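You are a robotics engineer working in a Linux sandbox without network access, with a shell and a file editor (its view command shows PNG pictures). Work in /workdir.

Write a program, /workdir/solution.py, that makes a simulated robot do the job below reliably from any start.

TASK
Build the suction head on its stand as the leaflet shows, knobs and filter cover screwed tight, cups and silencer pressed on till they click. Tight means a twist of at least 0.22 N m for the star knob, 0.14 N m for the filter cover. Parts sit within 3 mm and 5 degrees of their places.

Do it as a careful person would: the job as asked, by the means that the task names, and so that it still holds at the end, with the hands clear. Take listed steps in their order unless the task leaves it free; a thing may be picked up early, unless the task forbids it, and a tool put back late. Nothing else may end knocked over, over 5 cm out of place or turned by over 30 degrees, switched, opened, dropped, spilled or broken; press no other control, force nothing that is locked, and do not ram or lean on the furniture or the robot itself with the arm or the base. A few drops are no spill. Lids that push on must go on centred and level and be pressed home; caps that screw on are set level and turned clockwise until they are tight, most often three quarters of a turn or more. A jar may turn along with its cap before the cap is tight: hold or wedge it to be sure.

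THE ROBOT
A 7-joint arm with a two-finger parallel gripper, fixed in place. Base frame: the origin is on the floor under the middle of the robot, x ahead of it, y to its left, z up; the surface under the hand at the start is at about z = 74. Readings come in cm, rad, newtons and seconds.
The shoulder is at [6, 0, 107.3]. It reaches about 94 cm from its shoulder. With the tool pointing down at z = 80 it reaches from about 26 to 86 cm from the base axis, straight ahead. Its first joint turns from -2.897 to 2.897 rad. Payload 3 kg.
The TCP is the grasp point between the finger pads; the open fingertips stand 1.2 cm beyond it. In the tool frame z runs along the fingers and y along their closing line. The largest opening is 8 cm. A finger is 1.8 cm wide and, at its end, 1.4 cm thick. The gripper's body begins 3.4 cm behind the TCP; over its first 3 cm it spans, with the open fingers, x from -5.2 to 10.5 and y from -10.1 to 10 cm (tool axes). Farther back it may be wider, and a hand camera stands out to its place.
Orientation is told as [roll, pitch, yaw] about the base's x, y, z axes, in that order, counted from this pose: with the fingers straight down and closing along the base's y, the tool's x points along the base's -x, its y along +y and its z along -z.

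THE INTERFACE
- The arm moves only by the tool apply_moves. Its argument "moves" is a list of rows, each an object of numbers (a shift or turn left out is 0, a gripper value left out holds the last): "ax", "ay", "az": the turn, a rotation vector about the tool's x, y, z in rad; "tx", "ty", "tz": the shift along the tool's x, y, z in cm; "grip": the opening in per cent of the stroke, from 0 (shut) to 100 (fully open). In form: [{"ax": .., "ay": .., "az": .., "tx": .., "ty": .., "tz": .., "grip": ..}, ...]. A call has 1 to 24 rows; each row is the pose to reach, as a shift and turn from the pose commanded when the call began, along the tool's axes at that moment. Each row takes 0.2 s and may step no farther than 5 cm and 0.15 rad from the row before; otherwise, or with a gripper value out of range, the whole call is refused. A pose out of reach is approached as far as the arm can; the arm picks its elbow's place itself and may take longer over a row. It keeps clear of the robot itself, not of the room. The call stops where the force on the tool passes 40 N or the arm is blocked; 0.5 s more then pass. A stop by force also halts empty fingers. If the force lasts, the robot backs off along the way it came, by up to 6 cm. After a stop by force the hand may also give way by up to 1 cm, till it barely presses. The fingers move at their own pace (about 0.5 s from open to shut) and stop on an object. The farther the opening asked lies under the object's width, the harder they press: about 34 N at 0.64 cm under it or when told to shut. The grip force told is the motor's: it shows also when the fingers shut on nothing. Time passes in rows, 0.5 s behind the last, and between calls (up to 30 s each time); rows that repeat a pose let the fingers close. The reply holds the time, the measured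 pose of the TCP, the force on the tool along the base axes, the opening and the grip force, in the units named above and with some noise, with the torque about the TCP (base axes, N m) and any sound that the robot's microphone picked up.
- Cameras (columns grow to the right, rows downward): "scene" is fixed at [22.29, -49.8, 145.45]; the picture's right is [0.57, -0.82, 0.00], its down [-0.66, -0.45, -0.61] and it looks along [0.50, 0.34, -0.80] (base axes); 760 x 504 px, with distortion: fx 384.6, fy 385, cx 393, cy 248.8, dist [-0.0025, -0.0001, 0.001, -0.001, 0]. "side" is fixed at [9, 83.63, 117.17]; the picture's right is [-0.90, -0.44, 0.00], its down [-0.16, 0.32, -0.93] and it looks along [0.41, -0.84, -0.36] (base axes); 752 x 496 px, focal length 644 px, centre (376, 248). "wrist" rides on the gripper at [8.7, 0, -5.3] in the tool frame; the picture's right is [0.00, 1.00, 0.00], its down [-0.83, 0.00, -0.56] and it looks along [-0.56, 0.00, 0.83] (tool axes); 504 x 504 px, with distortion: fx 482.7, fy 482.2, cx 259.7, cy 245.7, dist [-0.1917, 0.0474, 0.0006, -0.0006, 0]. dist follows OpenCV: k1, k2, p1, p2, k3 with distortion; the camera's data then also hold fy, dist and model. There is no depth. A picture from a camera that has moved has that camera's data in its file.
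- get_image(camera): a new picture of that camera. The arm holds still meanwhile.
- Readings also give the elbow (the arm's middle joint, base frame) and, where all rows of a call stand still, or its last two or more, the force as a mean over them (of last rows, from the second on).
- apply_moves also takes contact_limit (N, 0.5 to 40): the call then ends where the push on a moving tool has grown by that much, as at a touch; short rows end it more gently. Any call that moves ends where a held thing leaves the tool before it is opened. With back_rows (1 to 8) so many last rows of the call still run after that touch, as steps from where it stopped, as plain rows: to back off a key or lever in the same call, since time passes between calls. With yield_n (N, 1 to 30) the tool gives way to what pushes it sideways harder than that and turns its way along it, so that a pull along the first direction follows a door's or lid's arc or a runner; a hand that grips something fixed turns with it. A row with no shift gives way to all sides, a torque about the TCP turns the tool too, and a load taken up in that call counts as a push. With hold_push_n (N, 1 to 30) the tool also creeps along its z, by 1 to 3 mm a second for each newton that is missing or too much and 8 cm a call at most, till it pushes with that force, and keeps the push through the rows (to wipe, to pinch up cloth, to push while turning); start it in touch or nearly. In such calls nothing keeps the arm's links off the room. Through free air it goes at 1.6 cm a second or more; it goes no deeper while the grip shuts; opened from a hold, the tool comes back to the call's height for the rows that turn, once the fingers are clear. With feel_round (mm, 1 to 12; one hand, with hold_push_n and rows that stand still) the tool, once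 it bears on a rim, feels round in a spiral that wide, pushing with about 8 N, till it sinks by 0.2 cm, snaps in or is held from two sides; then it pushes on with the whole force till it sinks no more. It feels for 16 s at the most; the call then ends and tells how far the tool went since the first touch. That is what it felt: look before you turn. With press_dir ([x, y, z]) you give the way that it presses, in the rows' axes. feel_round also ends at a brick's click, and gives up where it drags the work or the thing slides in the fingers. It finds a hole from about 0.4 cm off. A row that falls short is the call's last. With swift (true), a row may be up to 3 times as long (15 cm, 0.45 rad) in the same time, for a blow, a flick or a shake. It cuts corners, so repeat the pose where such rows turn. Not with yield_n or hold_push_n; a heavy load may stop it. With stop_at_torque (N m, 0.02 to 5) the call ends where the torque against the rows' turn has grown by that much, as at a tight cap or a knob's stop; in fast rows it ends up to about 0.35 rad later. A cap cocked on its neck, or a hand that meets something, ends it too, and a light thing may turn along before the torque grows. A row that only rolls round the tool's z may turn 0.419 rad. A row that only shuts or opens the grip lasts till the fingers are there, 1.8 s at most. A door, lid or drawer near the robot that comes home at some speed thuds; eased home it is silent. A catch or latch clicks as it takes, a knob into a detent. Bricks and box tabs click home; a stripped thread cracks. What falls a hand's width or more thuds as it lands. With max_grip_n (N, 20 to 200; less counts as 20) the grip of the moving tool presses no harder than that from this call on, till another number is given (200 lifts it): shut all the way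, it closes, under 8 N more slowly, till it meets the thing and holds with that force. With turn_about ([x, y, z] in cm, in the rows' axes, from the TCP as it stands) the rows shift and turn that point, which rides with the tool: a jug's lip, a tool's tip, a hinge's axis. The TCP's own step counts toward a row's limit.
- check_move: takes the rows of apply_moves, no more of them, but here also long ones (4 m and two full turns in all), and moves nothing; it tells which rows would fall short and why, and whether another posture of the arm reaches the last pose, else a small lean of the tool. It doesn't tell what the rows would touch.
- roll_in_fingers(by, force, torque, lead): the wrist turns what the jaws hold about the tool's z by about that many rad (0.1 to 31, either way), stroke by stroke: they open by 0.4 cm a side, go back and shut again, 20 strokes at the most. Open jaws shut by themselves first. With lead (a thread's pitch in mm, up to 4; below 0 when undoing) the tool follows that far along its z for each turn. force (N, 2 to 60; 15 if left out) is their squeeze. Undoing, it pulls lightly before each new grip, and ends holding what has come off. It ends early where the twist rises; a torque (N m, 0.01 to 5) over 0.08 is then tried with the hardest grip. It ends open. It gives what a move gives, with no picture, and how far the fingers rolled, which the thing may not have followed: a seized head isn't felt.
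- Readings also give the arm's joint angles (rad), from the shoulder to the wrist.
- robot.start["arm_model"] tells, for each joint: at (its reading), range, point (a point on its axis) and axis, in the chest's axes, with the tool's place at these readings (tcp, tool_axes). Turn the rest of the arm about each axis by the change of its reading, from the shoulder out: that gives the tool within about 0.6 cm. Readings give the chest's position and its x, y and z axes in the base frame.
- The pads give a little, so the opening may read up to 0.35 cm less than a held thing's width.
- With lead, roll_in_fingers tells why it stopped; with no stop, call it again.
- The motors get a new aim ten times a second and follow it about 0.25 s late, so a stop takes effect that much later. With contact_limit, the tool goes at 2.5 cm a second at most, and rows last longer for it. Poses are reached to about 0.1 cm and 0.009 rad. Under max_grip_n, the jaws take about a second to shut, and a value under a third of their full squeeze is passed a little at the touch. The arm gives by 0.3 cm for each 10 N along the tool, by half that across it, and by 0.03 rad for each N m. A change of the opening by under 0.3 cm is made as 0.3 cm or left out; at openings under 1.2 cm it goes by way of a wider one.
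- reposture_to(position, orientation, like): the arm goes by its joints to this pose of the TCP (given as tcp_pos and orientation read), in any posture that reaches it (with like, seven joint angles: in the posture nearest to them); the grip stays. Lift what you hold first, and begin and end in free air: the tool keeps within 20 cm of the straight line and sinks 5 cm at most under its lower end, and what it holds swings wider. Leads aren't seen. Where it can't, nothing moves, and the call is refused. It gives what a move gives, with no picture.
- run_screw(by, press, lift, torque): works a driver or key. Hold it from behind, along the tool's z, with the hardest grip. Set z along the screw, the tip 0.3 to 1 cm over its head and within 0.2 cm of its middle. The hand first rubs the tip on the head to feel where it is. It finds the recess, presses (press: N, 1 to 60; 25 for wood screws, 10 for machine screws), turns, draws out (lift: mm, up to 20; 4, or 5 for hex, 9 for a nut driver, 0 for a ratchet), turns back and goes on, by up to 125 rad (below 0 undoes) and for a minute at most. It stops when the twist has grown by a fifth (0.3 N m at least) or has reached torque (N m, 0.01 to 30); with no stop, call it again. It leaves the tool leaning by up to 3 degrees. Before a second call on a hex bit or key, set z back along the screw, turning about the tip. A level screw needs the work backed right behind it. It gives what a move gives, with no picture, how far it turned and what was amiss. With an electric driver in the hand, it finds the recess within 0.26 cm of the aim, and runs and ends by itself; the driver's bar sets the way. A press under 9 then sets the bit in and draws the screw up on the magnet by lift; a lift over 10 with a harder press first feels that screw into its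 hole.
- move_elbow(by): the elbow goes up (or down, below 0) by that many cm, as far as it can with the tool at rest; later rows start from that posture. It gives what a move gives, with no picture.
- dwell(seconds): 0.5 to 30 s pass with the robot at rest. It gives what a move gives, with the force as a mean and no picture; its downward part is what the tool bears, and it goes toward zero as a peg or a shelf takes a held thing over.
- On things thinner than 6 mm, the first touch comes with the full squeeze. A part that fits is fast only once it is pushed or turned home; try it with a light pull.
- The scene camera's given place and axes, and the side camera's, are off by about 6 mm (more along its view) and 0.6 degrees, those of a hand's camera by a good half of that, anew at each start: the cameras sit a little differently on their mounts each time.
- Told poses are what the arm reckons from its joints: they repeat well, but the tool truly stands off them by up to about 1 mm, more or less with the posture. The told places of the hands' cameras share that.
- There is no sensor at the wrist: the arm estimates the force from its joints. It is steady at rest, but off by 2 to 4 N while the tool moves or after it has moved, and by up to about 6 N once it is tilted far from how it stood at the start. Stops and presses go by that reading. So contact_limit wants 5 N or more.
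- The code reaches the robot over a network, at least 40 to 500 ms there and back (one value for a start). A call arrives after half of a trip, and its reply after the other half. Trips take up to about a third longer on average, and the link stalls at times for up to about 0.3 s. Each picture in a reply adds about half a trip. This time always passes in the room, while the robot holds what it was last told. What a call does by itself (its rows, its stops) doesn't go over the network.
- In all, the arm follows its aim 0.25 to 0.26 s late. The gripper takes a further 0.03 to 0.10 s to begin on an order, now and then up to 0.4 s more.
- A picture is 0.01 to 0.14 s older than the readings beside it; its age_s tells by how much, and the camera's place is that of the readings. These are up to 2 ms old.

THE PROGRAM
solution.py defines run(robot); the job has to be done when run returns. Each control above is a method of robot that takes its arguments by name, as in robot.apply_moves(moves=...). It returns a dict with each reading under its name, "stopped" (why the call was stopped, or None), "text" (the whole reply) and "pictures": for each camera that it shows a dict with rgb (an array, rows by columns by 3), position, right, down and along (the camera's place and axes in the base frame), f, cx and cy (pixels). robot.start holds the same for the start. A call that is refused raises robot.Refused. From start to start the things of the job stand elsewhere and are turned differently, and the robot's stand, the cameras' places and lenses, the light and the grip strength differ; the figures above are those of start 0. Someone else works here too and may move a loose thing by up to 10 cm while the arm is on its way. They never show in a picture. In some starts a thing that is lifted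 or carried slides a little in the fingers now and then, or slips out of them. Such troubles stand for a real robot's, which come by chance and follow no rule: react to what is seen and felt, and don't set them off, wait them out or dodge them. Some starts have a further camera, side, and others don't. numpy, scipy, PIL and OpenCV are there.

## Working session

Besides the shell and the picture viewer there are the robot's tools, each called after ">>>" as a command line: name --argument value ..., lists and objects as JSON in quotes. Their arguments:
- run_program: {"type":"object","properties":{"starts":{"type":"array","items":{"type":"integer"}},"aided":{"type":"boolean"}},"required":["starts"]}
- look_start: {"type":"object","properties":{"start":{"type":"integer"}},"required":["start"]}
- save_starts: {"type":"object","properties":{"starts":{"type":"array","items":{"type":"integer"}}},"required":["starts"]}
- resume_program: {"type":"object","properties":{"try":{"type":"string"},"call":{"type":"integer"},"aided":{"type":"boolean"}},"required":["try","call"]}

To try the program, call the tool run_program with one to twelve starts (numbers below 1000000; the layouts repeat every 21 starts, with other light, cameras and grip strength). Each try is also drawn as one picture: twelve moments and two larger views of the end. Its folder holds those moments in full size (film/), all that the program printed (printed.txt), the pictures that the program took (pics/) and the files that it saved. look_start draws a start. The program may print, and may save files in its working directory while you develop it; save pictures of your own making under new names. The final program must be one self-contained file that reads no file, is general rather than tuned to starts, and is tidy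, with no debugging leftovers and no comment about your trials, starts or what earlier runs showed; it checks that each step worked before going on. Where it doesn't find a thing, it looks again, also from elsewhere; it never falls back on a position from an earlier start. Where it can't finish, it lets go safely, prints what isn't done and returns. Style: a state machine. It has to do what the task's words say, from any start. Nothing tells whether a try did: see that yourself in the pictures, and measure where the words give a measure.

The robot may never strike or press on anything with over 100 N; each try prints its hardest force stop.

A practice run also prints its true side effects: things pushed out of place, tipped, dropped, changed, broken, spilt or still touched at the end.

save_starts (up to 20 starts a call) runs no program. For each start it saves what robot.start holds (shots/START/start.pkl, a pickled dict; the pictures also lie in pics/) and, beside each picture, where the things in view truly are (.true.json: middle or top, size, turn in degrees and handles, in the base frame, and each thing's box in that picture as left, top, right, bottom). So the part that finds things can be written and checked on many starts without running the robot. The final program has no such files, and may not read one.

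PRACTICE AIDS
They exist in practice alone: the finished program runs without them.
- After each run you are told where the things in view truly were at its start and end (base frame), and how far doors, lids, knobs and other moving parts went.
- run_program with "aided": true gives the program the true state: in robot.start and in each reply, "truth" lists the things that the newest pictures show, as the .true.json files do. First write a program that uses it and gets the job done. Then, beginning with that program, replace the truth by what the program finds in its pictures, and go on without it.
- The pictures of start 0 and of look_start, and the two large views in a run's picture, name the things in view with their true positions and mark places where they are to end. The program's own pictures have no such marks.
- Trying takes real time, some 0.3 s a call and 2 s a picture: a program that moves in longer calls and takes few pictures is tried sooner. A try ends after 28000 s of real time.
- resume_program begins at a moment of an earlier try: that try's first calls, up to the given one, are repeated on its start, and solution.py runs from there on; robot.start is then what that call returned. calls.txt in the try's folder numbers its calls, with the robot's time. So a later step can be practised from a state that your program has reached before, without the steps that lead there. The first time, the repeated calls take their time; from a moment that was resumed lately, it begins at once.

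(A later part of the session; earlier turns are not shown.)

```bash
cd /workdir; cat src/d_vision2.py src/e_arm.py
```

```text
# ---------------------------------------------------------------- recognising parts

def flat(offsets):
    return np.pad(offsets, ((0, 0), (0, 1)))


def evidence(part, views, shifts=np.zeros((1, 3)), blockers=()):
    """For the part at each of shifts: how well its edges show, and how much of its tint lies inside and outside it."""
    total, weights = np.zeros((3, len(shifts))), 0.0
    for view in views:
        points, tangents = part.edges(view.pose.p)
        few = slice(None, None, len(points) // 100 + 1)
        points, tangents, (inner, outer) = points[few], tangents[few], part.probes(view.pose.p)
        seen = view.shows(np.vstack([points, inner, outer]), blockers)
        on_edge, inside, outside = np.split(seen, [len(points), len(points) + len(inner)])
        if on_edge.mean() > 0.15 and inside.any() and outside.any():
            slide = (view.pixels(part.middle + shifts) - view.pixels(part.middle))[:, None]
            uv, normals = view.outline(points[on_edge], tangents[on_edge])
            tint, weight = view.photo.tint(part.kind.tint), on_edge.mean() ** 2
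            total += weight * np.array([view.agreement(uv + slide, normals).mean(1),
                                        sample(tint, view.pixels(inner[inside]) + slide).mean(1),
                                        sample(tint, view.pixels(outer[outside]) + slide).mean(1)])
            weights += weight
    return total / (weights + 0.05 * len(views) + 0.01)


def likeness(part, views, shifts=np.zeros((1, 3)), blockers=()):
    """How much the views look like the part at each of shifts, from 0 to 1; right under the hand nothing looks pale."""
    edges, inside, outside = evidence(part, views, shifts, blockers)
    shaded = part.kind.tint == "pale" and all(np.linalg.norm(view.pose.p - part.middle) < 20.0 for view in views)
    weight = 0.0 if shaded else 0.6 if part.kind.tint in COLOURS and part.kind is not COVER else 0.3
    return np.maximum(edges, 0) ** (1 - weight) * np.maximum(inside - 0.6 * outside, 0) ** weight


def slid(part, views, shifts, blockers=()):
    """The part at the best of shifts: (likeness, part)."""
    scores = likeness(part, views, shifts, blockers)
    return scores.max(), part.shifted(shifts[scores.argmax()])


def polished(part, views, blockers=(), propped=False):
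    """A loose part fitted to the views, at its present tilt and height unless it is propped up: (likeness, part)."""
    spread = [0.3, 0.3, 0.15, 0.15, 0.15] if propped else [0.3, 0.3, 0.01, 1e-4, 1e-4]
    fitted = fit(part, views, spread + [1e-4 if part.standing and part.shape.round else 0.15], (4, 3, 3, 2), blockers)
    score, rough = (likeness(option, views, blockers=blockers)[0] for option in (fitted, part))
    return (score, fitted) if score > rough - 0.06 else (rough, part)


def relocated(part, views, reach, blockers=()):
    """A loose part found again within reach of where it was: (likeness, part)."""
    _, part = slid(part, views, flat(lattice(reach, 0.1)), blockers)
    propped = min(abs(np.degrees(part.tilt) - tilt) for tilt in part.kind.tilts) > 8
    return polished(part, views, blockers, propped)


def right_way_round(part, views):
    """The part, or the same turned end for end if its two ends have like outlines and the views show that."""
    return max(part, part.flipped(), key=lambda end: outline_score(end, views)) if part.kind is SILENCER else part


def pinch(held):
    """The point of a held part that lies between the pads."""
    return min((held.pose([post, 0.0, held.kind.hold]) for post in held.kind.posts), key=np.linalg.norm)


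def in_hand(held, tool, view):
    """A held part, given in the tool frame, after any slide or swivel that the view shows: (likeness, part).

    Its rounded corners make it look a little higher than it is, so only a clear difference counts."""
    expected, long = held.placed(tool), held.kind is ARM
    frame = Pose(turn_z(yaw_and_lean(tool.R)[0]), tool(pinch(held)))
    rises, best = np.arange(-1.6, 0.3, 0.05), (-np.inf, None)
    for pitch, yaw in itertools.product(np.arange(-12, 13) * 0.03, np.arange(-5, 6) * 0.035) if long else [(0.0, 0.0)]:
        swivel = turn(pitch * frame.R[:, 1]) @ turn(yaw * expected.pose.axis)
        option = expected.at(expected.pose.turned_about(frame.p, swivel))
        edges, inside, outside = evidence(option, [view], np.outer(rises, UP))
        colour = (inside - outside) * (held.kind.tint in COLOURS)
        merits = edges + 0.5 * colour - 0.1 * np.abs(rises - 0.1) - 0.5 * abs(pitch)
        best = max(best, (merits.max(), option.shifted(rises[merits.argmax()] * UP)), key=first)
    spread = [0.08 if long else 0.01, 0.04, 0.2, 1e-4, 0.01 if long else 1e-4, 0.05 if held.kind.period else 1e-4]
    part = fit(best[1], [view], spread, (5, 5, 3, 2), frame=frame)
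    score = max(likeness(part, [view])[0], evidence(part, [view])[0, 0])
    rise = (part.pose(held.pose.inv(pinch(held))) - frame.p)[2]
    return score, part.shifted(-UP * (rise if rise > -0.2 else 0.1)).placed(tool.inv)


def resting(kind, R, spot, level):
    """A part turned by R, with its middle over spot and its lowest point at that level."""
    middle = R @ kind.shape.middle
    return Part(kind, Pose(R, [spot[0] - middle[0], spot[1] - middle[1], level - (kind.shape.corners @ R[2]).min()]))


def attitudes(kind, tilt):
    """The turns of a kind of part that rests at that tilt."""
    if tilt % 180 == 0:
        yaws = np.arange(0, kind.period + 0.01, min(0.18, 0.7 / kind.shape.radius))
    else:
        period = np.pi if kind.two_way and tilt == 90 else 2 * np.pi
        yaws = np.arange(0, period, min(np.pi / 10, 0.8 / kind.shape.radius))
    return [turn_z(yaw) @ turn([np.radians(tilt), 0.0, 0.0]) for yaw in yaws]


def outline_score(thing, views):
    """How much of a thing's edges the views bear out."""
    total = 0.0
    for view in views:
        points, tangents = thing.edges(view.pose.p)
        seen = view.shows(points)
        total += (view.agreement(*view.outline(points[seen], tangents[seen])) - 0.3).sum()
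    return total


def best_views(views, point, count):
    """The views that show the surroundings of a point best."""
    around = point + flat(lattice(1.6, 0.8))
    merits = np.array([view.shows(around).mean() ** 2 / np.linalg.norm(view.pose.p - point) for view in views])
    return [views[i] for i in np.argsort(-merits)[:count] if merits[i] > 0]


def match(kind, views, spot, level, off_board):
    """The part of a kind that the views show best near a spot, which is so far off a board: (likeness, part)."""
    shifts, nudges = flat(lattice(1.3, 0.22)), flat(lattice(0.25, 0.08))
    levels = [level + rise for rise, near in ((0.0, off_board > -1.5), (BOARD_TOP, off_board < 1.7)) if near]
    best = (-1.0, None)
    for tilt in kind.tilts + kind.propped * bool(-1.5 < off_board < max(1.7, 0.8 * kind.shape.radius)):
        propped = tilt in kind.propped
        tried = [slid(resting(kind, R, spot, level), views, shifts)
                 for R in attitudes(kind, tilt) for level in (levels[:1] if propped else levels)]
        for _, part in sorted(tried, key=first, reverse=True)[:2]:
            score, part = polished(slid(part, views, nudges)[1], views, propped=propped)
            best = max(best, (score - 0.02 * bool(tilt) - 0.03 * propped, part), key=first)
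        if best[0] > 0.85:
            break
    return best[0], right_way_round(best[1], views)


def overlap(a, b):
    return min(a.distance(b.middle), b.distance(a.middle), np.linalg.norm(a.middle - b.middle) - 0.9) < 0.3


# ---------------------------------------------------------------- the bench

class Plan:
    """A grid on the table's plane, in the stand's axes."""

    CELL = 0.4

    def __init__(self, frame):
        self.frame = frame
        x, y = np.meshgrid(np.arange(-32, 50, self.CELL), np.arange(-70, 70, self.CELL), indexing="ij")
        self.points = frame(np.stack([x, y, 0 * x], -1))
        self.corner = np.array([x[0, 0], y[0, 0]])

    def index(self, points):
        """Column and row of the points' cells."""
        return ((self.frame.inv(points)[..., :2] - self.corner) / self.CELL)[..., ::-1]

    def cells(self, points):
        """The same as rows and columns to index with."""
        return tuple(np.clip(self.index(points)[..., ::-1], 0, np.array(self.points.shape[:2]) - 1).astype(int).T)

    def peak(self, cells):
        return self.points.reshape(-1, 3)[cells.argmax()]

    def mean(self, views, images, height):
        """The mean of the views' images at each cell, lifted to that height; 0 where nothing is seen."""
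        total, count = 0.0, 1e-6
        for view, image in zip(views, images):
            uv = view.pixels(self.points + height * UP)
            seen = sample(view.open, uv, cv2.INTER_NEAREST)
            total, count = total + seen * sample(image.astype(np.float32), uv), count + seen
        return (total / count).astype(np.float32)

    def disc(self, radius):
        size = 2 * int(radius / self.CELL + 0.5) + 1
        return cv2.getStructuringElement(cv2.MORPH_ELLIPSE, (size, size))

    def search(self, cells, yaws, pattern, allowed=1):
        """Where a pattern, given as weights over x and y, answers best to the cells: (score, pose)."""
        offsets = np.moveaxis(np.mgrid[-62:63, -62:63], 0, -1) * self.CELL
        best = (-np.inf, None)
        for yaw in yaws:
            kernel = pattern(*np.moveaxis(offsets @ turn_z(yaw)[:2, :2], -1, 0))
            scores = cv2.filter2D(cells, -1, kernel, borderType=cv2.BORDER_CONSTANT) * allowed
            best = max(best, (scores.max(), Pose(self.frame.R @ turn_z(yaw), self.peak(scores))), key=first)
        return best


def share(mask):
    return mask / mask.sum()


def find_table(plan, views):
    """The cells of the table's top: from the stand outward, up to the first row or column that is hardly bare."""
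    bare = plan.mean(views, [view.photo.bare for view in views], 0.0)
    column, row = plan.index(plan.frame.p).astype(int)

    def span(profile, middle):
        ends = np.concatenate([[0], np.flatnonzero(profile < 0.15), [len(profile)]])
        return slice(ends[ends < middle - 30].max() + 1, ends[ends > middle + 30].min())

    rows = span(bare[:, column - 130:column + 130].mean(1), row)
    table = np.zeros(bare.shape, np.uint8)
    table[rows, span(bare[rows].mean(0), column)] = 1
    return table


def find_leaflet(plan, views, table):
    """The leaflet, found by its foot: a long edge with plain table before it and print behind it."""
    def pattern(x, y):
        wide = np.abs(y) < LEAFLET.solids[0].half[1]
        edge, behind, before = np.abs(x) < 0.3, (x > 1) & (x < 12), (x < -0.8) & (x > -3)
        return share(wide & edge) + share(wide & behind) - 2 * share(wide & before)

    busy = plan.mean(views, [view.photo.busy for view in views], 0.0)
    _, foot = plan.search(busy, np.arange(-0.6, 0.6, 0.015), pattern, cv2.erode(table, plan.disc(6.0), borderValue=0))
    leaflet = fit(Thing(LEAFLET, foot @ Pose(LEAFLET_LEAN)), views, [1, 1, 0.02, 1e-4, 1e-4, 0.03], (12, 6, 3))
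    options = [leaflet.shifted(aside * leaflet.pose.R[:, 1]) for aside in np.arange(-8, 8, 0.15)]
    return options[np.sum([[outline_score(option, [view]) for option in options] for view in views], 0).argmax()]


def find_tray(shape, plan, views, dark, allowed):
    """The tray of that shape, where the plan is darker than round about; or None."""
    def pattern(x, y):
        outside = np.maximum(np.abs(x) - shape.solids[0].half[0], np.abs(y) - shape.solids[0].half[1])
        return share((outside < 0) & (outside > -2.5)) - share((outside > 0.2) & (outside < 1.8))

    score, pose = plan.search(dark, np.arange(0, np.pi, 0.05), pattern, allowed)
    if score < 0.2:
        return None
    near = best_views(views, pose.p, 5)
    board = fit(Thing(Shape(shape.solids[0]), pose), near, [1, 1, 0.01, 1e-4, 1e-4, 0.1], (10, 5, 3, 2))
    trays = [Thing(shape, board.pose @ Pose(turn_z(yaw))) for yaw in (0.0, np.pi)]
    return max(trays, key=lambda tray: outline_score(tray, near))


def carve(plan, views, known):
    """Per cell, the height above which some view looked through to the bare table or to a known thing."""
    clear = [view.photo.bare | cv2.dilate(view.cover(known), np.ones((11, 11))) for view in views]
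    ground = plan.mean(views, clear, 0.0) > 0.55
    heights = np.full(ground.shape, TALLEST, np.float32)
    for view, image in zip(views, clear):
        seen = sample(image & view.open, view.pixels(plan.points), cv2.INTER_NEAREST) & ground
        rise, (column, row) = view.pose.p[2] - plan.frame.p[2], plan.index(view.pose.p)
        for height in np.arange(0.0, min(TALLEST, rise - 3.0), 1.0):
            s = 1 - height / rise
            shrink = np.array([[s, 0, (1 - s) * column], [0, s, (1 - s) * row]])
            free = cv2.warpAffine(seen * 255, shrink, seen.shape[::-1]) > 250
            heights[free] = np.minimum(heights[free], height)
    return heights


class Bench:
    """What is known of the table and of everything on it."""

    def __init__(self, stand, views, seats):
        self.stand, self.seats = stand, seats
        self.level = stand.pose.p[2]
        self.plan = Plan(stand.pose)
        self.table = find_table(self.plan, views)
        self.leaflet = find_leaflet(self.plan, views, self.table)
        self.trays, self.loose, self.doubts, self.clutter = [], [], [], np.zeros((0, 3))

    @property
    def boards(self):
        return [self.stand] + self.trays

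    @property
    def fitted(self):
        return [seat.part for seat in self.seats if seat.part]

    def carrier(self, seat):
        if seat.carrier is None:
            return self.stand
        return seat.carrier.part or self.seated(seat.carrier, seat.carrier.home)

    def seated(self, seat, height):
        """A seat's part with its foot at that height."""
        return Part(seat.kind, self.carrier(seat).pose @ Pose(p=[seat.x, seat.y, height]))

    def lacks(self, kind):
        """Whether there are fewer loose parts of a kind than empty seats for them."""
        empty = sum(seat.kind is kind and not seat.part for seat in self.seats)
        return sum(part.kind is kind for part in self.loose) < empty

    def finished_head(self):
        return [seat.part or self.seated(seat, seat.home) for seat in self.seats]

    def room(self, parts=None):
        """The room with these loose parts in it, or with all."""
        things = [*self.boards, self.leaflet, *self.fitted, *(self.loose if parts is None else parts)]
        cloud = np.vstack([self.clutter] + [thing.skin() for thing in things])
        on_boards = np.min([board.off_board(cloud) for board in self.boards], axis=0) < 0.01
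        cloud = cloud[~on_boards | (cloud[:, 2] > self.level + BOARD_TOP + 0.1)]
        return Room(self.level, self.boards, np.vstack([cloud] + [board.board_rim() for board in self.boards]))

    def study(self, views):
        """Finds the trays, the parts that are still to be fitted, and whatever else stands on the table."""
        views = [view.without([self.leaflet]) for view in views]
        around = [view.without([Thing(Shape(*STAND.solids[1:]), self.stand.pose)] + self.fitted) for view in views]
        self.trays, self.loose, self.doubts = [], [], []
        self.find_trays(around)
        self.find_parts((ARM, CUP), around, np.zeros(self.table.shape))
        _, labels, stats, _ = cv2.connectedComponentsWithStats((self.clutter_heights(views) > 0).astype(np.uint8))
        bulky = (labels > 0) & (stats[labels, 4] * Plan.CELL ** 2 > 35.0)
        self.find_parts((SILENCER, EJECTOR, COLLAR, COVER, KNOB, FILTER, SPRING), around,
                        cv2.dilate(bulky.astype(np.uint8), self.plan.disc(0.8)))
        solid = self.clutter_heights(views)[::2, ::2, None] >= np.arange(1.0, TALLEST, 0.8)
        row, column, layer = np.nonzero(solid & ~ndimage.binary_erosion(solid))
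        self.clutter = self.plan.points[2 * row, 2 * column] + np.outer(1.0 + 0.8 * layer, UP)

    def find_trays(self, views):
        dark = self.plan.mean(views, (-np.log(np.clip(view.photo.hsv()[2], 0.4, 1.5)) for view in views), BOARD_TOP)
        allowed = cv2.erode(self.table, self.plan.disc(5.0))
        for shape in TRAYS:
            allowed[self.boards[-1].off_board(self.plan.points) < 4.0] = 0
            self.trays += filter(None, [find_tray(shape, self.plan, views, dark, allowed)])

    def find_parts(self, kinds, views, doubtful):
        """Adds the missing parts of these kinds to the loose ones; doubtful are the cells that bulky things take up."""
        wanted = [seat.kind for seat in self.seats if not seat.part]
        unexplained, sure, found = [1 - view.traced(self.boards) for view in views], self.loose, []
        for kind in filter(wanted.count, kinds):
            unexplained = [mask & (1 - cv2.dilate(view.cover(sure), np.ones((7, 7))))
                           for view, mask in zip(views, unexplained)]
            scored = self.candidates(kind, wanted.count(kind), views, unexplained, doubtful)
            sure = [part for score, part in scored[:wanted.count(kind)] if score > 0.65]
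            found += scored
        for score, part in sorted(found, key=first, reverse=True):
            if part.kind in wanted and not any(overlap(part, other) for other in self.loose):
                if score > LEAST_LIKENESS:
                    wanted.remove(part.kind)
                    self.loose.append(part)
                if score > 0.2 and (score < 0.62 or part.tilt > 0.1):
                    self.doubts.append(part.middle)

    def candidates(self, kind, count, views, unexplained, doubtful):
        """Scored parts of a kind, the best first, wherever its tint shows in the views."""
        plan, disc = self.plan, self.plan.disc(min(kind.shape.radius, 2.0) - 0.3)
        images = (view.photo.tint(kind.tint) * mask * (1.0 if kind.tint in COLOURS else view.photo.busy)
                  for view, mask in zip(views, unexplained))
        clues = plan.mean(views, images, 1.0 + 0.3 * kind.shape.middle[2]) * cv2.erode(self.table, plan.disc(0.8))
        clues = cv2.GaussianBlur(cv2.filter2D(clues * (1 - 0.85 * doubtful), -1, share(disc)), (0, 0), 1.0)
        found, good_clues, faintest = [], [], 0.02
        while len(found) < count + 10 and clues.max() > faintest:
            clue, spot, doubt = clues.max(), plan.peak(clues), doubtful.flat[clues.argmax()]
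            if kind is ARM:
                labels = cv2.connectedComponents((clues > 0.7 * clue).astype(np.uint8))[1]
                patch = labels == labels.flat[clues.argmax()]
                spot = plan.points[patch].mean(0)
                clues[cv2.dilate(patch.astype(np.uint8), plan.disc(1.2)) > 0] = 0
            clues[np.linalg.norm(plan.points - spot, axis=2) < 1.8] = 0
            off_board = min(board.off_board(spot) for board in self.boards)
            score, part = match(kind, best_views(views, spot + UP, 4), spot, self.level, off_board)
            found.append((score - 0.15 * doubt, part))
            if found[-1][0] > 0.55 and not any(overlap(part, other) for _, other in found[:-1]):
                good_clues.append(clue)
                faintest = 0.5 * clue if len(good_clues) == count else faintest
                clues[part.distance(plan.points + UP) < 1.0] = 0
        return sorted(found, key=first, reverse=True)

    def clutter_heights(self, views):
        """Per cell, the height of whatever stands on the table and is not known otherwise."""
        plan = self.plan
        heights = carve(plan, views, self.boards + self.fitted + self.loose) * cv2.erode(self.table, plan.disc(2.0))
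        x, y, z = np.moveaxis(self.leaflet.pose.inv(plan.points), -1, 0)
        heights[(np.abs(y) < LEAFLET.solids[0].half[1] + 0.5) & (x > -1.0) & (z < 8.5)] = 0
        for thing in [self.stand] + self.loose:
            heights[thing.distance(plan.points + UP) < 1.5] = 0
        return cv2.morphologyEx(heights, cv2.MORPH_OPEN, plan.disc(0.8))

    def space(self, part):
        """Per cell, how far the table is bare all round, once the head is built and leaving out one part."""
        plan, free = self.plan, cv2.erode(self.table, self.plan.disc(max(3.0, 0.5 * part.shape.radius)), borderValue=0)
        cloud = self.room([other for other in self.loose if other is not part] + self.finished_head()).cloud
        free[plan.cells(cloud)] = 0
        for board in self.boards:
            free[board.off_board(plan.points) < 0] = 0
        return cv2.distanceTransform(free, cv2.DIST_L2, 5) * plan.CELL

    def parking_spots(self, part, shun=None):
        """Places on the bare table where there is room to set a part down and take it again, the best first."""
        plan, space = self.plan, self.space(part)
        reach = np.linalg.norm(plan.points[..., :2], axis=2)
        way = np.linalg.norm(plan.points - part.middle, axis=2)
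        merit = np.minimum(space, 9.0) - 0.05 * way - 0.3 * np.maximum(np.abs(reach - 55) - 10, 0)
        merit[(space < min(part.shape.radius, 3.5) + 1.5) | (reach > 76)] = -np.inf
        if shun is not None:
            merit[np.linalg.norm(plan.points - shun, axis=2) < 16.0 + part.shape.radius] = -np.inf
        spots = []
        while len(spots) < 12 and np.isfinite(merit.max()):
            spots.append(plan.peak(merit))
            merit[np.linalg.norm(plan.points - spots[-1], axis=2) < 5.0] = -np.inf
        return spots
# ---------------------------------------------------------------- moving the arm

class Setback(Exception):
    """A step did not go as planned; the job goes on from a fresh look."""


def between(start, end, step=4.5, swing=0.14):
    """Poses on the straight way from start (left out) to end, so many cm and rad apart at most."""
    rotvec = rotvec_of(end.R @ start.R.T)
    count = int(max(np.linalg.norm(end.p - start.p) / step, np.linalg.norm(rotvec) / swing)) + 1
    return [start.nudged(np.append(end.p - start.p, rotvec) * (i + 1) / count) for i in range(count)]


def gap(a, b):
    """How far two poses lie apart, with 0.1 rad counted as 1 cm."""
    return np.linalg.norm(a.p - b.p) + 10 * np.linalg.norm(rotvec_of(a.R @ b.R.T))


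class Arm:
    """The robot's controls in terms of poses, with the latest readings."""

    ROWS = 24

    def __init__(self, robot):
        self.robot, self.heard = robot, ""
        self.take(robot.start)
        self.aim = self.pose

    def take(self, reply):
        self.pose = Pose(Rotation.from_euler("xyz", reply["orientation"]).as_matrix() @ TOOL_DOWN, reply["tcp_pos"])
        self.joints = np.array(reply["joint angles"])
        self.width = reply["width"]
        self.moment = np.array(reply["moment"])
        self.stopped = reply["stopped"]
        self.heard += " ".join(line for line in reply["text"].splitlines() if line.startswith("heard"))

    def rows(self, poses):
        steps = [self.aim.inv @ pose for pose in poses]
        return [dict(zip(("tx", "ty", "tz", "ax", "ay", "az"), map(float, [*step.p, *rotvec_of(step.R)])))
                for step in steps]

    def follow(self, poses, opening=None, **options):
        """Passes through the poses; tells whether it got to the last without a stop."""
        for start in range(0, len(poses), self.ROWS):
            batch = poses[start:start + self.ROWS]
            rows = self.rows(batch)
            if opening is not None:
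                rows = [dict(row, grip=float(np.clip(100 * opening / FULL_OPENING, 0, 100))) for row in rows]
            self.take(self.robot.apply_moves(moves=rows, **options))
            strayed = gap(self.pose, batch[-1]) > 1.5
            if self.stopped or strayed:
                self.aim = self.pose
                return False
            self.aim = batch[-1]
            if "hold_push_n" in options:
                self.aim = self.aim.shifted((self.pose.p - self.aim.p) * UP)
        return True

    def line(self, pose, step=4.5, opening=None, **options):
        return self.follow(between(self.aim, pose, step), opening, **options)

    def shift(self, shift, step=4.5, **options):
        return self.line(self.aim.shifted(shift), step, **options)

    def roll(self, tool, start, end, step=0.35, **options):
        """Turns about the axis of a tool pose, from one angle to another."""
        angles = np.linspace(start, end, int(abs(end - start) / step) + 2)
        return self.follow([tool @ Pose(turn_z(angle)) for angle in angles], **options)

    def reposture(self, pose, joints):
        orientation = Rotation.from_matrix(pose.R @ TOOL_DOWN).as_euler("xyz").tolist()
        self.take(self.robot.reposture_to(position=pose.p.tolist(), orientation=orientation, like=joints.tolist()))
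        self.aim = self.pose

    def grip(self, opening):
        self.follow([self.aim], opening)

    def creep(self, goal, way, stages, limit, point=np.zeros(3), slow=0.15):
        """Feels its way to goal, through stages that lie so many cm from it along way; tells whether it met nothing.

        At each stage it makes up for how far a point that rides with the tool has strayed from its line."""
        bias = np.zeros(3)
        for distance in stages:
            stage = goal.shifted(distance * way)
            step = 0.5 if distance > 1.5 + stages[-2] else slow
            if not self.line(stage.shifted(bias), step, contact_limit=limit):
                return False
            error = stage(point) - self.pose(point)
            bias += error - way * (error @ way)
        return True
```

```bash
cd /workdir; cat src/f_plan.py
```

```text
# ---------------------------------------------------------------- keeping clear

STANDOFF = 7.5
HOVER = 3.0
PICK_LEANS = (0.0, 0.15, -0.15, 0.3, -0.3, -0.42, -0.48, -0.53, 0.45, 0.6, 0.75, 0.85, 0.92)
TOUCH_LEANS = PICK_LEANS + (0.97, 1.04, 1.12, 1.2)
MOST_FITTING_LEAN = 0.35
MOST_SKEW = 0.8                 # rad off square at which closing pads still swing a slender part into line
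SLENDER = (SPRING, EJECTOR, FILTER, SILENCER)


@functools.lru_cache(200)
def hand_rims(opening):
    """Points along the hand's edges, in the tool frame."""
    return np.vstack([points for box in fingers(opening).solids for points in (box.corners, box.lines[0])]
                     + [points for box in HAND_BODY.solids for points in (box.corners, box.lines[0][::3])])


class Room:
    """What is in the hand's way: the table, the boards on it, and a cloud of points on everything else."""

    FAR = 3.0

    def __init__(self, level, boards=(), cloud=np.zeros((0, 3))):
        self.level, self.boards, self.cloud = level, boards, cloud

    def near(self, point, radius=32.0):
        near = np.hypot(self.cloud[:, 0] - point[0], self.cloud[:, 1] - point[1]) < radius
        return Room(self.level, [board for board in self.boards if board.off_board(point) < radius], self.cloud[near])

    def headroom(self, points):
        """How far the lowest of points lies above the table or a board."""
        heights = points[:, 2] - self.level
        low = heights < heights.min() + BOARD_TOP
        for board in self.boards:
            over = board.off_board(points[low]) < 0.2
            if over.any():
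                heights = np.append(heights, points[low][over, 2].min() - self.level - BOARD_TOP)
        return heights.min()

    def gap_to(self, part):
        return part.shape.nearest(part.pose.inv(self.cloud), self.FAR)

    def clearance(self, pose, opening, load=None):
        """The least gap in cm between the room and the hand, with its load (a part in the tool frame)."""
        opening = round(opening, 1)
        least = min(self.FAR, self.headroom(pose(hand_rims(opening))) + 0.3)
        local = pose.inv(self.cloud)
        for shape in (fingers(opening), HAND_BODY):
            least = min(least, shape.nearest(local, least))
        if load:
            lowest = self.headroom((pose @ load.pose)(load.shape.corners))
            least = min(least, 0.4 + min(lowest, load.shape.nearest(load.pose.inv(local), least)))
        return least

    def arm_clearance(self, points, axes):
        """The same for the wrist and forearm, from the joints' points and axes."""
        elbow, wrist, last = points[3], points[5], points[6]
        balls = [wrist, last, wrist + 7.0 * axes[5], wrist - 7.0 * axes[5], *np.linspace(elbow, wrist, 5)[:-1]]
        high = self.cloud[self.cloud[:, 2] > min(ball[2] for ball in balls) - 10.0]
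        return min(np.linalg.norm(high - ball, axis=1).min(initial=ball[2] - self.level) for ball in balls) - 6.5


def centred(held):
    """A part in the tool frame after the pads have closed on it."""
    contact = pinch(held)
    pose = held.pose.turned_about(contact, turn_onto(held.pose.axis, held.pose.axis * [1, 0, 1]))
    return held.at(pose.shifted([0.0, -contact[1], 0.0]))


@dataclass
class Grip:
    """A way to take a part; the hand comes and goes at slant to its own axis."""

    part: Part
    tool: Pose
    opening: float
    slant: float = 0.0

    def held(self):
        return centred(self.part.placed(self.tool.inv))

    @property
    def out(self):
        return self.tool.R @ [np.sin(self.slant), 0.0, -np.cos(self.slant)]

    @property
    def standoff(self):
        return self.tool.shifted(STANDOFF * self.out)

    @property
    def way(self):
        poses = [self.tool.shifted(distance * self.out + 0.15 * UP) for distance in (2.0, 4.5, STANDOFF)]
        closing = [(self.tool, opening, None) for opening in (self.opening, self.part.kind.width)]
        return closing + [(pose, self.opening, self.held) for pose in poses]

    def depths(self):
        """For each mm of the part's band, how far it lies inside the rim of the pads; the deepest first."""
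        held, kind = self.held, self.part.kind
        x, _, z = (pinch(held) + np.outer(np.arange(*kind.band, 0.1) + 0.05 - kind.hold, held.pose.axis)).T
        return np.sort(np.min([0.75 - np.abs(x), z + 0.7, FINGERTIP - 0.1 - z], axis=0))[::-1]

    @property
    def bite(self):
        """Above 0 if the pads bear on enough of the part."""
        return self.depths[4]

    @property
    def play(self):
        """How far the open hand stays from the part itself."""
        own = self.tool.inv(np.vstack([self.part.skin() - distance * self.out for distance in (0.0, 1.0, 2.0)]))
        return min(HAND_BODY.distance(own).min(), fingers(self.opening).distance(own).min())


def lean_on(held):
    """The tool's lean when the held part is upright."""
    return np.arctan2(held.pose.axis[0], -held.pose.axis[2])


def loose_opening(kind):
    return kind.width + 0.8


def styled_grip(part, post, room, side, yaw, roll, lean, along, across, margin, slant):
    """A grip with the hand clear of the table: (cost, grip).

    side and yaw count from the part's axis and roll is about it; along and across shift the TCP;
    margin is the play of each finger."""
    kind, axis = part.kind, part.pose.axis
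    yaw += side + bearing(axis)
    R = turn(roll * (heading(yaw) if part.standing else axis)) @ tool_axes(yaw, lean)
    skew, foot, opening = abs(axis @ R[:, 1]), part.pose([post, 0.0, 0.0]), round(kind.width + 2 * margin, 1)
    tool = Pose(R, foot + (kind.hold + along) * axis + across * np.cross(R[:, 1], axis))
    tool = tool.shifted(UP * max(0.0, 0.15 - room.headroom(tool(hand_rims(opening)))))
    nearest = foot + axis * (axis @ (tool.p - foot))
    grip = Grip(part, tool.shifted(R[:, 1] * (R[:, 1] @ (nearest - tool.p))), opening, slant)
    shallow = max(0.0, 1.0 - 0.1 * (grip.depths > 0).sum())
    return 0.8 * abs(along) + abs(across + slant) + 2.0 * (shallow + abs(0.7 - margin) + abs(R[2, 1]) + skew), grip


def handles(part):
    """The part with each end that may count as its top, and each place at which it can be taken."""
    ends = [end for end in (part, part.flipped()) if end.pose.axis[2] > -0.99] if part.kind.two_way else [part]
    return list(itertools.product(ends, part.kind.posts))


def plain_grips(part, room):
    """The usual ways to close the pads on a part: (cost, grip)."""
    if part.standing:
        turns, alongs = [(side, 0.0) for side in np.arange(24) * np.pi / 12], (0.0, 0.3)
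    else:
        turns, alongs = itertools.product((0.0, np.pi), (0.0, 0.25, -0.25)), (0.0, 0.3, 0.6, -0.5)
    styles = itertools.product(turns, handles(part), PICK_LEANS, alongs, (0.7, 0.4))
    return [styled_grip(end, post, room, side, 0.0, roll, lean, along, 0.0, margin, 0.0)
            for (side, roll), (end, post), lean, along, margin in styles]


@dataclass
class Drag(Grip):
    """A way to set the shut fingertips on top of a part and to drag it along the table by pull."""

    pull: np.ndarray = None

    @property
    def way(self):
        load, poses = self.part.placed(self.tool.inv), [self.tool.shifted(step / 5 * self.pull) for step in range(6)]
        off = [(pose.shifted(distance * self.out), 0.0, None)
               for distance in (2.0, 4.5, STANDOFF) for pose in (poses[-1], poses[0])]
        return [(self.tool, 0.0, None)] + [(pose, 0.0, load) for pose in poses[1:]] + off


def touches(part, room, across):
    """Tool poses with the shut fingertips' lowest edge on a part's top, across it if asked: (cost, pose, lean)."""
    skin, along, found = part.skin(), heading(bearing(part.pose.axis)), []
    ridge = skin[skin[:, 2] > skin[:, 2].max() - 0.08]
    spare = max(0.5 * np.ptp(ridge @ along) - 0.4, 0.0)
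    for yaw, lean, shift in itertools.product(np.arange(48) * np.pi / 24, TOUCH_LEANS, {0.0, spare, -spare}):
        R, spot = tool_axes(yaw, lean), ridge.mean(0) + shift * (heading(yaw) if part.standing else along)
        tool = Pose(R, spot + 0.1 * UP - R @ [-0.9 * np.sign(lean), 0.0, FINGERTIP])
        clearance = 0.0 if across and abs(heading(yaw) @ along) < 0.35 else room.clearance(tool, 0.0)
        if clearance > 0.05:
            found.append((abs(lean) + abs(shift) + 6.0 * max(0.0, 0.5 - clearance), tool, lean))
    return found


def settled(part, tilt, level):
    """A part after it has come to rest at that tilt."""
    axis = np.cos(np.radians(tilt)) * UP + np.sin(np.radians(tilt)) * heading(bearing(part.pose.axis))
    return resting(part.kind, turn_onto(part.pose.axis, axis) @ part.pose.R, part.middle, level)


def rest(held, tilt):
    """The best lean of the tool for setting the held part down at that tilt: (cost, lean), or None."""
    return resting_lean(held.kind, round(lean_on(held), 2), *held.pose.p[[0, 2]].round(2), tilt)


@functools.lru_cache(4000)
def resting_lean(kind, upright, x, z, tilt):
    """A part may be let go a little off its tilt; one that is to lie on its side may even be a little head down."""
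    held = Part(kind, Pose(tool_axes(0.0, upright).T, [x, 0.0, z]))
    sole = kind.shape.corners[kind.shape.corners[:, 2] < 0.01, 1].max()
    under = 0.4 * np.arctan2(sole, kind.shape.middle[2]) if tilt == 0 else 0.4
    over = max(under, np.radians(108 - tilt)) if tilt else under
    offs = np.concatenate([np.arange(0.0, over, 0.03), -np.arange(0.03, under, 0.03)])
    for off, way in itertools.product(sorted(offs, key=abs), (1, -1)):
        lean = upright + way * (np.radians(tilt) + off)
        if abs(lean) < 1.2:
            tool = setting_down(held, tool_axes(0.0, lean), np.zeros(3))
            if tool(hand_rims(FULL_OPENING))[:, 2].min() > 0.1:
                return 1.5 * abs(off) / under, lean
    return None


def setting_down(held, R, spot):
    """The tool pose with axes R at which the held part touches the table at spot."""
    return resting(held.kind, R @ held.pose.R, spot, spot[2]).pose @ held.pose.inv


class Planner:
    """Finds tool poses and ways that the arm reaches and that keep clear of a room."""

    def __init__(self, arm):
        self.arm = arm
        self.kinematics = Kinematics(arm.robot.start)
        self.random = np.random.default_rng(0)
        self.whim = 0.0         # how much chance may add to an option's cost, so that a failure is not repeated

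    def postures(self, poses, seed=None):
        """Joint angles for the poses, and how much room each leaves to the joints' ends (below 0: hardly in reach).

        A pose that is only reached with the forearm twisted round counts as just below 0."""
        R, p = np.array([pose.R for pose in poses]), np.array([pose.p for pose in poses])
        q, ease = self.eased(R, p, self.kinematics.easy_posture(R, p) if seed is None else np.array(seed))
        for twist in (2.2, -2.2) if seed is None else ():
            hard = np.flatnonzero((ease < -0.03) & (np.linalg.norm(p[:, :2], axis=1) < 65.0))
            if len(hard):
                other, spare = self.eased(R[hard], p[hard], self.kinematics.easy_posture(R[hard], p[hard], twist))
                q[hard[spare > 0.1]], ease[hard[spare > 0.1]] = other[spare > 0.1], -0.02
        return q, ease

    def eased(self, R, p, seed):
        q, reached = self.kinematics.solve(R, p, seed)
        ease = np.minimum(q - self.kinematics.low, self.kinematics.high - q)
        ease[:, 3] += np.where(q[:, 3] < 1.5, -0.35, 0.05)
        hand = np.stack([p + R @ point for point in ([0, 0, 0], [11, 0, -6], [0, 10, -7], [0, -10, -7])], 1)
        off_trunk = np.linalg.norm((hand - self.kinematics.shoulder)[..., :2], axis=2).min(1) > 16.0
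        return q, np.where(reached & off_trunk, ease.min(1) - 0.15, -1.0)

    def arm_clearance(self, room, q):
        _, _, points, axes = self.kinematics.forward(q[None])
        return room.arm_clearance(points[0], axes[0])

    def awkwardness(self, tool):
        """How far the camera is turned from facing away from the robot, in rad."""
        return abs(wrap(bearing(tool.R[:, 1]) - np.pi / 2 - bearing(tool.p - self.kinematics.shoulder)))

    def workable(self, room, options, slack=0.0):
        """Of options (cost, way, answer), the answers whose way is clear and in reach, the good ones first.

        A way is a list of (tool pose, opening, load) that begins at the tightest place; slack cuts the margins."""
        options = [(cost + self.whim * self.random.random(), way, answer) for cost, way, answer in options]
        options.sort(key=first)
        for start in range(0, len(options), 60):
            batch, passed = options[start:start + 60], []
            q, ease = self.postures([way[i][0] for _, way, _ in batch for i in (0, -1)])
            for (cost, way, answer), joints, spare in zip(batch, q[::2], ease.reshape(-1, 2).min(1)):
                least = Room.FAR if spare > -0.4 * slack else 0.0
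                for step in way:
                    least = min(least, room.clearance(*step)) if least > 0.3 - slack else least
                if least > 0.3 - slack:
                    passed.append((cost + 1.5 * max(0.0, 1.2 - least) + 2.0 * max(0.0, 0.3 - spare), joints, answer))
            passed.sort(key=first)
            yield from (answer for _, joints, answer in passed if self.arm_clearance(room, joints) > 0.5)

    def fittest(self, room, maker, styles, known):
        """The best of these grip styles and the known ones, with the least flaws first: (flaws, style, grip)."""
        tried = [maker(*style) for style in styles]
        _, ease = self.postures([pose for _, grip in tried for pose in (grip.tool, grip.standoff)])
        worst, scored = known[-1][0] if known else np.inf, []
        for style, (cost, grip), spare in zip(styles, tried, ease.reshape(-1, 2).min(1)):
            lacks = np.maximum([0.3 - 7.0 * spare, 0.5 - 10.0 * grip.bite, 2.0 - 10.0 * grip.out[2]], 0.0)
            flaws = 0.05 * cost + lacks @ lacks
            for step in grip.way:
                flaws += max(0.0, 1.0 - 2.3 * room.clearance(*step)) ** 2 if flaws < worst else 0.0
            flaws += max(0.0, 2.0 - 7.0 * grip.play) ** 2 if flaws < worst else 0.0
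            scored.append((flaws, style, grip))
        return sorted(known + scored, key=first)[:40]

    def cramped_grips(self, part, room):
        """Grips on a part that is hard to get at, bred by differential evolution from each side: (cost, grip)."""
        yaw = np.pi / 4 if part.standing else MOST_SKEW * (part.kind in SLENDER)
        roll = 0.2 * (part.kind is not ARM) if part.standing else 0.35
        low, high = np.array([[-yaw, -roll, -0.75, -2.4, -0.9, 0.25, -1.2], [yaw, roll, 1.05, 1.0, 0.9, 1.5, 1.2]])
        near, broods = room.near(part.middle, 15.0), []
        sides = np.arange(0, 2 * np.pi, np.pi / 2 if part.standing else np.pi)
        for (end, post), side in itertools.product(handles(part)[:len(part.kind.posts)], sides):
            maker = functools.partial(styled_grip, end, post, near, side)
            broods.append((self.fittest(room, maker, self.random.uniform(low, high, (400, 7)), []), maker))
        for keep in [8] * 12 + [2] * 12 + [1] * 50:
            broods = sorted(broods, key=lambda brood: brood[0][0][0])[:keep]
            for best, maker in broods:
                a, b, c = self.random.choice([style for _, style, _ in best], (3, 80))
                styles = self.random.normal(a + self.random.uniform(0.4, 1.2, (80, 1)) * (b - c), 0.004 * (high - low))
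                best[:] = self.fittest(room, maker, np.clip(styles, low, high), best)
        return [(10.0 * flaws, grip) for flaws, _, grip in broods[0][0]]

    def picks(self, room, part, price=lambda held: 0.0, cramped=False):
        """The workable grips on a part; price(held) adds to their cost, or rules them out with None."""
        options, room, slack = [], room.near(part.middle, 40.0), 0.25 * cramped
        grips = self.cramped_grips(part, room) if cramped else plain_grips(part, room.near(part.middle, 15.0))
        for cost, grip in grips:
            extra = price(grip.held) if grip.bite > -0.3 * slack else None
            if extra is not None:
                options.append((cost + extra + 0.15 * self.awkwardness(grip.tool), grip.way, grip))
        return (grip for grip in self.workable(room, options, slack) if grip.play > 0.15)

    def fitting(self, room, held, target, rise):
        """A tool pose that holds a part at target and can come down to it from rise, or None."""
        options = []
        for yaw in np.arange(0, 2 * np.pi, np.pi if held.kind is ARM else np.pi / 12):
            tool = target @ Pose(turn_z(yaw)) @ held.pose.inv
            way = [(tool.shifted(height * UP), loose_opening(held.kind), None) for height in (0.0, rise)]
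            options.append((0.3 * self.awkwardness(tool), way, tool))
        return next(self.workable(room, options), None)

    def parkings(self, room, held, tilt, spots):
        """The tool poses that set a part down at that tilt on one of spots."""
        options, found = [], rest(held, tilt)
        for (rank, spot), yaw in itertools.product(enumerate(spots if found else ()), np.arange(12) * np.pi / 6):
            tool, opening = setting_down(held, tool_axes(yaw, found[1]), spot), loose_opening(held.kind)
            way = [(tool, opening, None), (tool.shifted(2.0 * UP), opening, held), (tool.back(STANDOFF), opening, None)]
            part = held.placed(tool)
            askew = angle_between(part.pose.axis, spot * [1, 1, 0]) if tilt % 180 else 0.0
            if room.gap_to(part) > 1.5:
                options.append((0.3 * rank + 0.6 * self.awkwardness(tool) + askew, way, tool))
        return self.workable(room, options)

    def viewpoint(self, room, target, distance, yaw, lean, lowest=0.0):
        """A tool pose near that yaw and lean from which the camera looks at target, or None."""
        turns = sorted(itertools.product(np.arange(-12, 12) * np.pi / 12, np.arange(-0.3, 0.91, 0.15)),
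                       key=lambda way: 0.4 * abs(way[0]) + abs(way[1] - lean))
        poses = []
        for swing, tip in turns:
            R = tool_axes(yaw + swing, tip)
            p = target - R @ (LENS + distance * SIGHT_LINE)
            poses.append(Pose(R, p - R @ SIGHT_LINE * min(0.0, p[2] - lowest) / (R @ SIGHT_LINE)[2]))
        for some in (poses[:20], poses[20:]):
            for pose, q, ease in zip(some, *self.postures(some)):
                if ease > 0.1 and min(room.clearance(pose, FULL_OPENING), self.arm_clearance(room, q)) > 2.0:
                    return pose
        return None

    def raised(self, pose, height):
        """A pose lifted to that height, and moved out or in if the wrist is near the shoulder or far from it."""
        rise, out = max(0.0, height - pose.p[2]), (pose.back(21.0).p - self.kinematics.shoulder) * [1, 1, 0]
        wanting = np.clip(np.linalg.norm(out), 30.0, 58.0) - np.linalg.norm(out)
        return pose.shifted(rise * UP + unit(out) * np.clip(wanting, -0.5 * rise, 0.4 * rise))

    def route(self, room, goal, opening, load=None):
        """Poses that lead to goal: up, across by the joints, and down, as low as is clear; or None."""
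        start, q_goal = self.arm.aim, self.postures([goal])[0]
        for margin, height in itertools.product((2.5, 1.0, 0.2), room.level + np.array([0, 10, 15, 20, 25, 32, 40])):
            up, over = self.raised(start, height), self.raised(goal, height)
            (q_up,), (ease_up,) = self.postures([up], [self.arm.joints])
            (q_over,), (ease_over,) = self.postures([over], q_goal)
            if up.p[2] > start.p[2] and ease_up < -0.5 or ease_over < -0.5:
                continue
            q = q_up + np.outer(np.linspace(0, 1, 120), q_over - q_up)
            R, p, _, _ = self.kinematics.forward(q)
            across, q_across = [up], []
            for i in range(1, len(q) - 1):
                if len(between(across[-1], Pose(R[i + 1], p[i + 1]))) > 1:
                    across.append(Pose(R[i], p[i]))
                    q_across.append(q[i])
            way = []
            for pose in [up, *across, over, goal]:
                way += between(way[-1] if way else start, pose)
            needs = [min(margin, 0.4 * min(gap(pose, start), gap(pose, goal)) - 0.3) for pose in way]
            if (all(need < 0 or room.clearance(pose, opening, load) > need for pose, need in zip(way, needs))
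                    and all(self.arm_clearance(room, q) > 0.5 for q in q_across)):
                return way
        return None


@dataclass
class Move:
    """A part to be dragged, or taken with a grip and brought to a seat or set down at a tilt, with the tool at down."""

    part: Part
    grip: Grip
    seat: Seat = None
    tilt: float = 0.0
    down: Pose = None


def price_of_fitting(held):
    """What it costs to fit a part that is held like this, or None if that won't do."""
    lean, bar = lean_on(held), abs(bearing(held.pose.p))
    if abs(lean) <= MOST_FITTING_LEAN and (held.kind is not ARM or bar < 1.05):
        return 3.0 * abs(lean) + bar * (held.kind is ARM)
    return None


def price_of_resting(tilt, held):
    """The same for setting it down at that tilt."""
    found = rest(held, tilt)
    return found and found[0] + 0.5 * abs(lean_on(held)) * (tilt == 0)


class Strategy:
    """Chooses the next move."""

    def __init__(self, planner, bench):
        self.planner, self.bench = planner, bench

    def room_without(self, part):
        return self.bench.room([other for other in self.bench.loose if other is not part])

    def to_seat(self, part, seat):
        """The move that brings a part straight to its seat, or None."""
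        room, target = self.room_without(part), self.bench.seated(seat, seat.rest).pose
        for grip in itertools.islice(self.planner.picks(room, part, price_of_fitting), 20):
            if self.planner.fitting(room, grip.held, target, seat.entry - seat.rest + HOVER):
                return Move(part, grip, seat)
        return None

    def parking(self, room, held, tilt, spots):
        """A tool pose that sets a part down so that it can be set upright from there, or None."""
        upright = functools.partial(price_of_resting, 0)
        for tool in itertools.islice(self.planner.parkings(room, held, tilt, spots), 20):
            if tilt in (0, 180) or any(self.planner.picks(room, settled(held.placed(tool), tilt, room.level), upright)):
                return tool
        return None

    def to_table(self, part, cramped=False, shun=None):
        """The move that sets a part down in the open, as near to upright as can be, or None."""
        room, spots = self.room_without(part), self.bench.parking_spots(part, shun)
        tilts = [tilt for tilt in part.kind.tilts if tilt < np.degrees(part.tilt) + 35]
        for tilt in tilts[-1:] if cramped else tilts:
            grips = self.planner.picks(room, part, functools.partial(price_of_resting, tilt), cramped)
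            for grip in itertools.islice(grips, 3):
                down = self.parking(room, grip.held, tilt, spots)
                if down:
                    return Move(part, grip, tilt=tilt, down=down)
        return None

    def drags(self, room, part, anyhow=False):
        """The workable ways to drag a part toward the open; unless anyhow, only those that don't roll or topple it."""
        if np.ptp(part.skin()[:, 2]) > 2.3 and not anyhow:
            return iter(())
        lengthwise, space, cells = not (part.standing or anyhow), self.bench.space(part), self.bench.plan.cells
        angles = np.add.outer((0.0, np.pi), (0.0, 0.5, -0.5)).ravel() if lengthwise else np.arange(12) * np.pi / 6
        pulls = [length * heading(bearing(part.pose.axis) + angle) for angle in angles for length in (5.0, 8.0)]
        gains = space[cells(part.middle + pulls)] - space[cells(part.middle)]
        options = []
        for cost, tool, lean in touches(part, room.near(part.middle, 15.0), lengthwise):
            for i, steep in itertools.product(np.flatnonzero(gains > 0.5), (0.5, 0.0)):
                drag = Drag(part, tool, 0.0, steep * lean, pulls[i])
                options.append((cost - 0.5 * gains[i] - steep + 0.15 * self.planner.awkwardness(tool), drag.way, drag))
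        return self.planner.workable(room.near(part.middle, 40.0), options, 0.25)

    def dragging(self, part, anyhow=False):
        return next((Move(part, drag) for drag in self.drags(self.room_without(part), part, anyhow)), None)

    def making_room(self, part, grips):
        """The move that takes a neighbour out of the way of one of these grips on a part, or None."""
        others = {other: Room(0.0, (), other.skin()) for other in self.bench.loose if other is not part}
        crowds = [[other for other, room in others.items() if min(room.clearance(*step) for step in grip.way) < 0.35]
                  for grip in itertools.islice(grips, 30)]
        for other in dict.fromkeys(itertools.chain(*sorted(crowds, key=len))):
            move = self.to_table(other, False, part.middle) or self.to_table(other, True, part.middle)
            if move:
                return move
        return None

    def freeing(self, parts):
        """The surest move that helps to bring one of the parts into the open, or None."""
        bare = self.bench.room([])
        plans = (self.to_table,
                 lambda part: self.making_room(part, self.planner.picks(bare, part)),
                 self.dragging,
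                 lambda part: self.making_room(part, self.drags(bare, part)),
                 lambda part: self.to_table(part, True),
                 lambda part: self.making_room(part, self.planner.picks(bare, part, cramped=True)),
                 lambda part: self.dragging(part, True))
        return next(filter(None, (plan(part) for plan in plans for part in parts)), None)

    def rescue(self):
        """The move that fetches a part which the finished head would shut in, or None."""
        room = self.bench.room(self.bench.finished_head())
        return self.freeing([part for part in self.bench.loose if part.kind is not ARM
                             and self.bench.stand.off_board(part.middle) < 20.0
                             and not any(self.planner.picks(room, part))])

    def toward(self, seat):
        """The next move toward filling a seat, or None."""
        parts = sorted((part for part in self.bench.loose if part.kind is seat.kind),
                       key=lambda part: self.bench.stand.off_board(part.middle))
        return next(filter(None, (self.to_seat(part, seat) for part in parts)), None) or self.freeing(parts)
```

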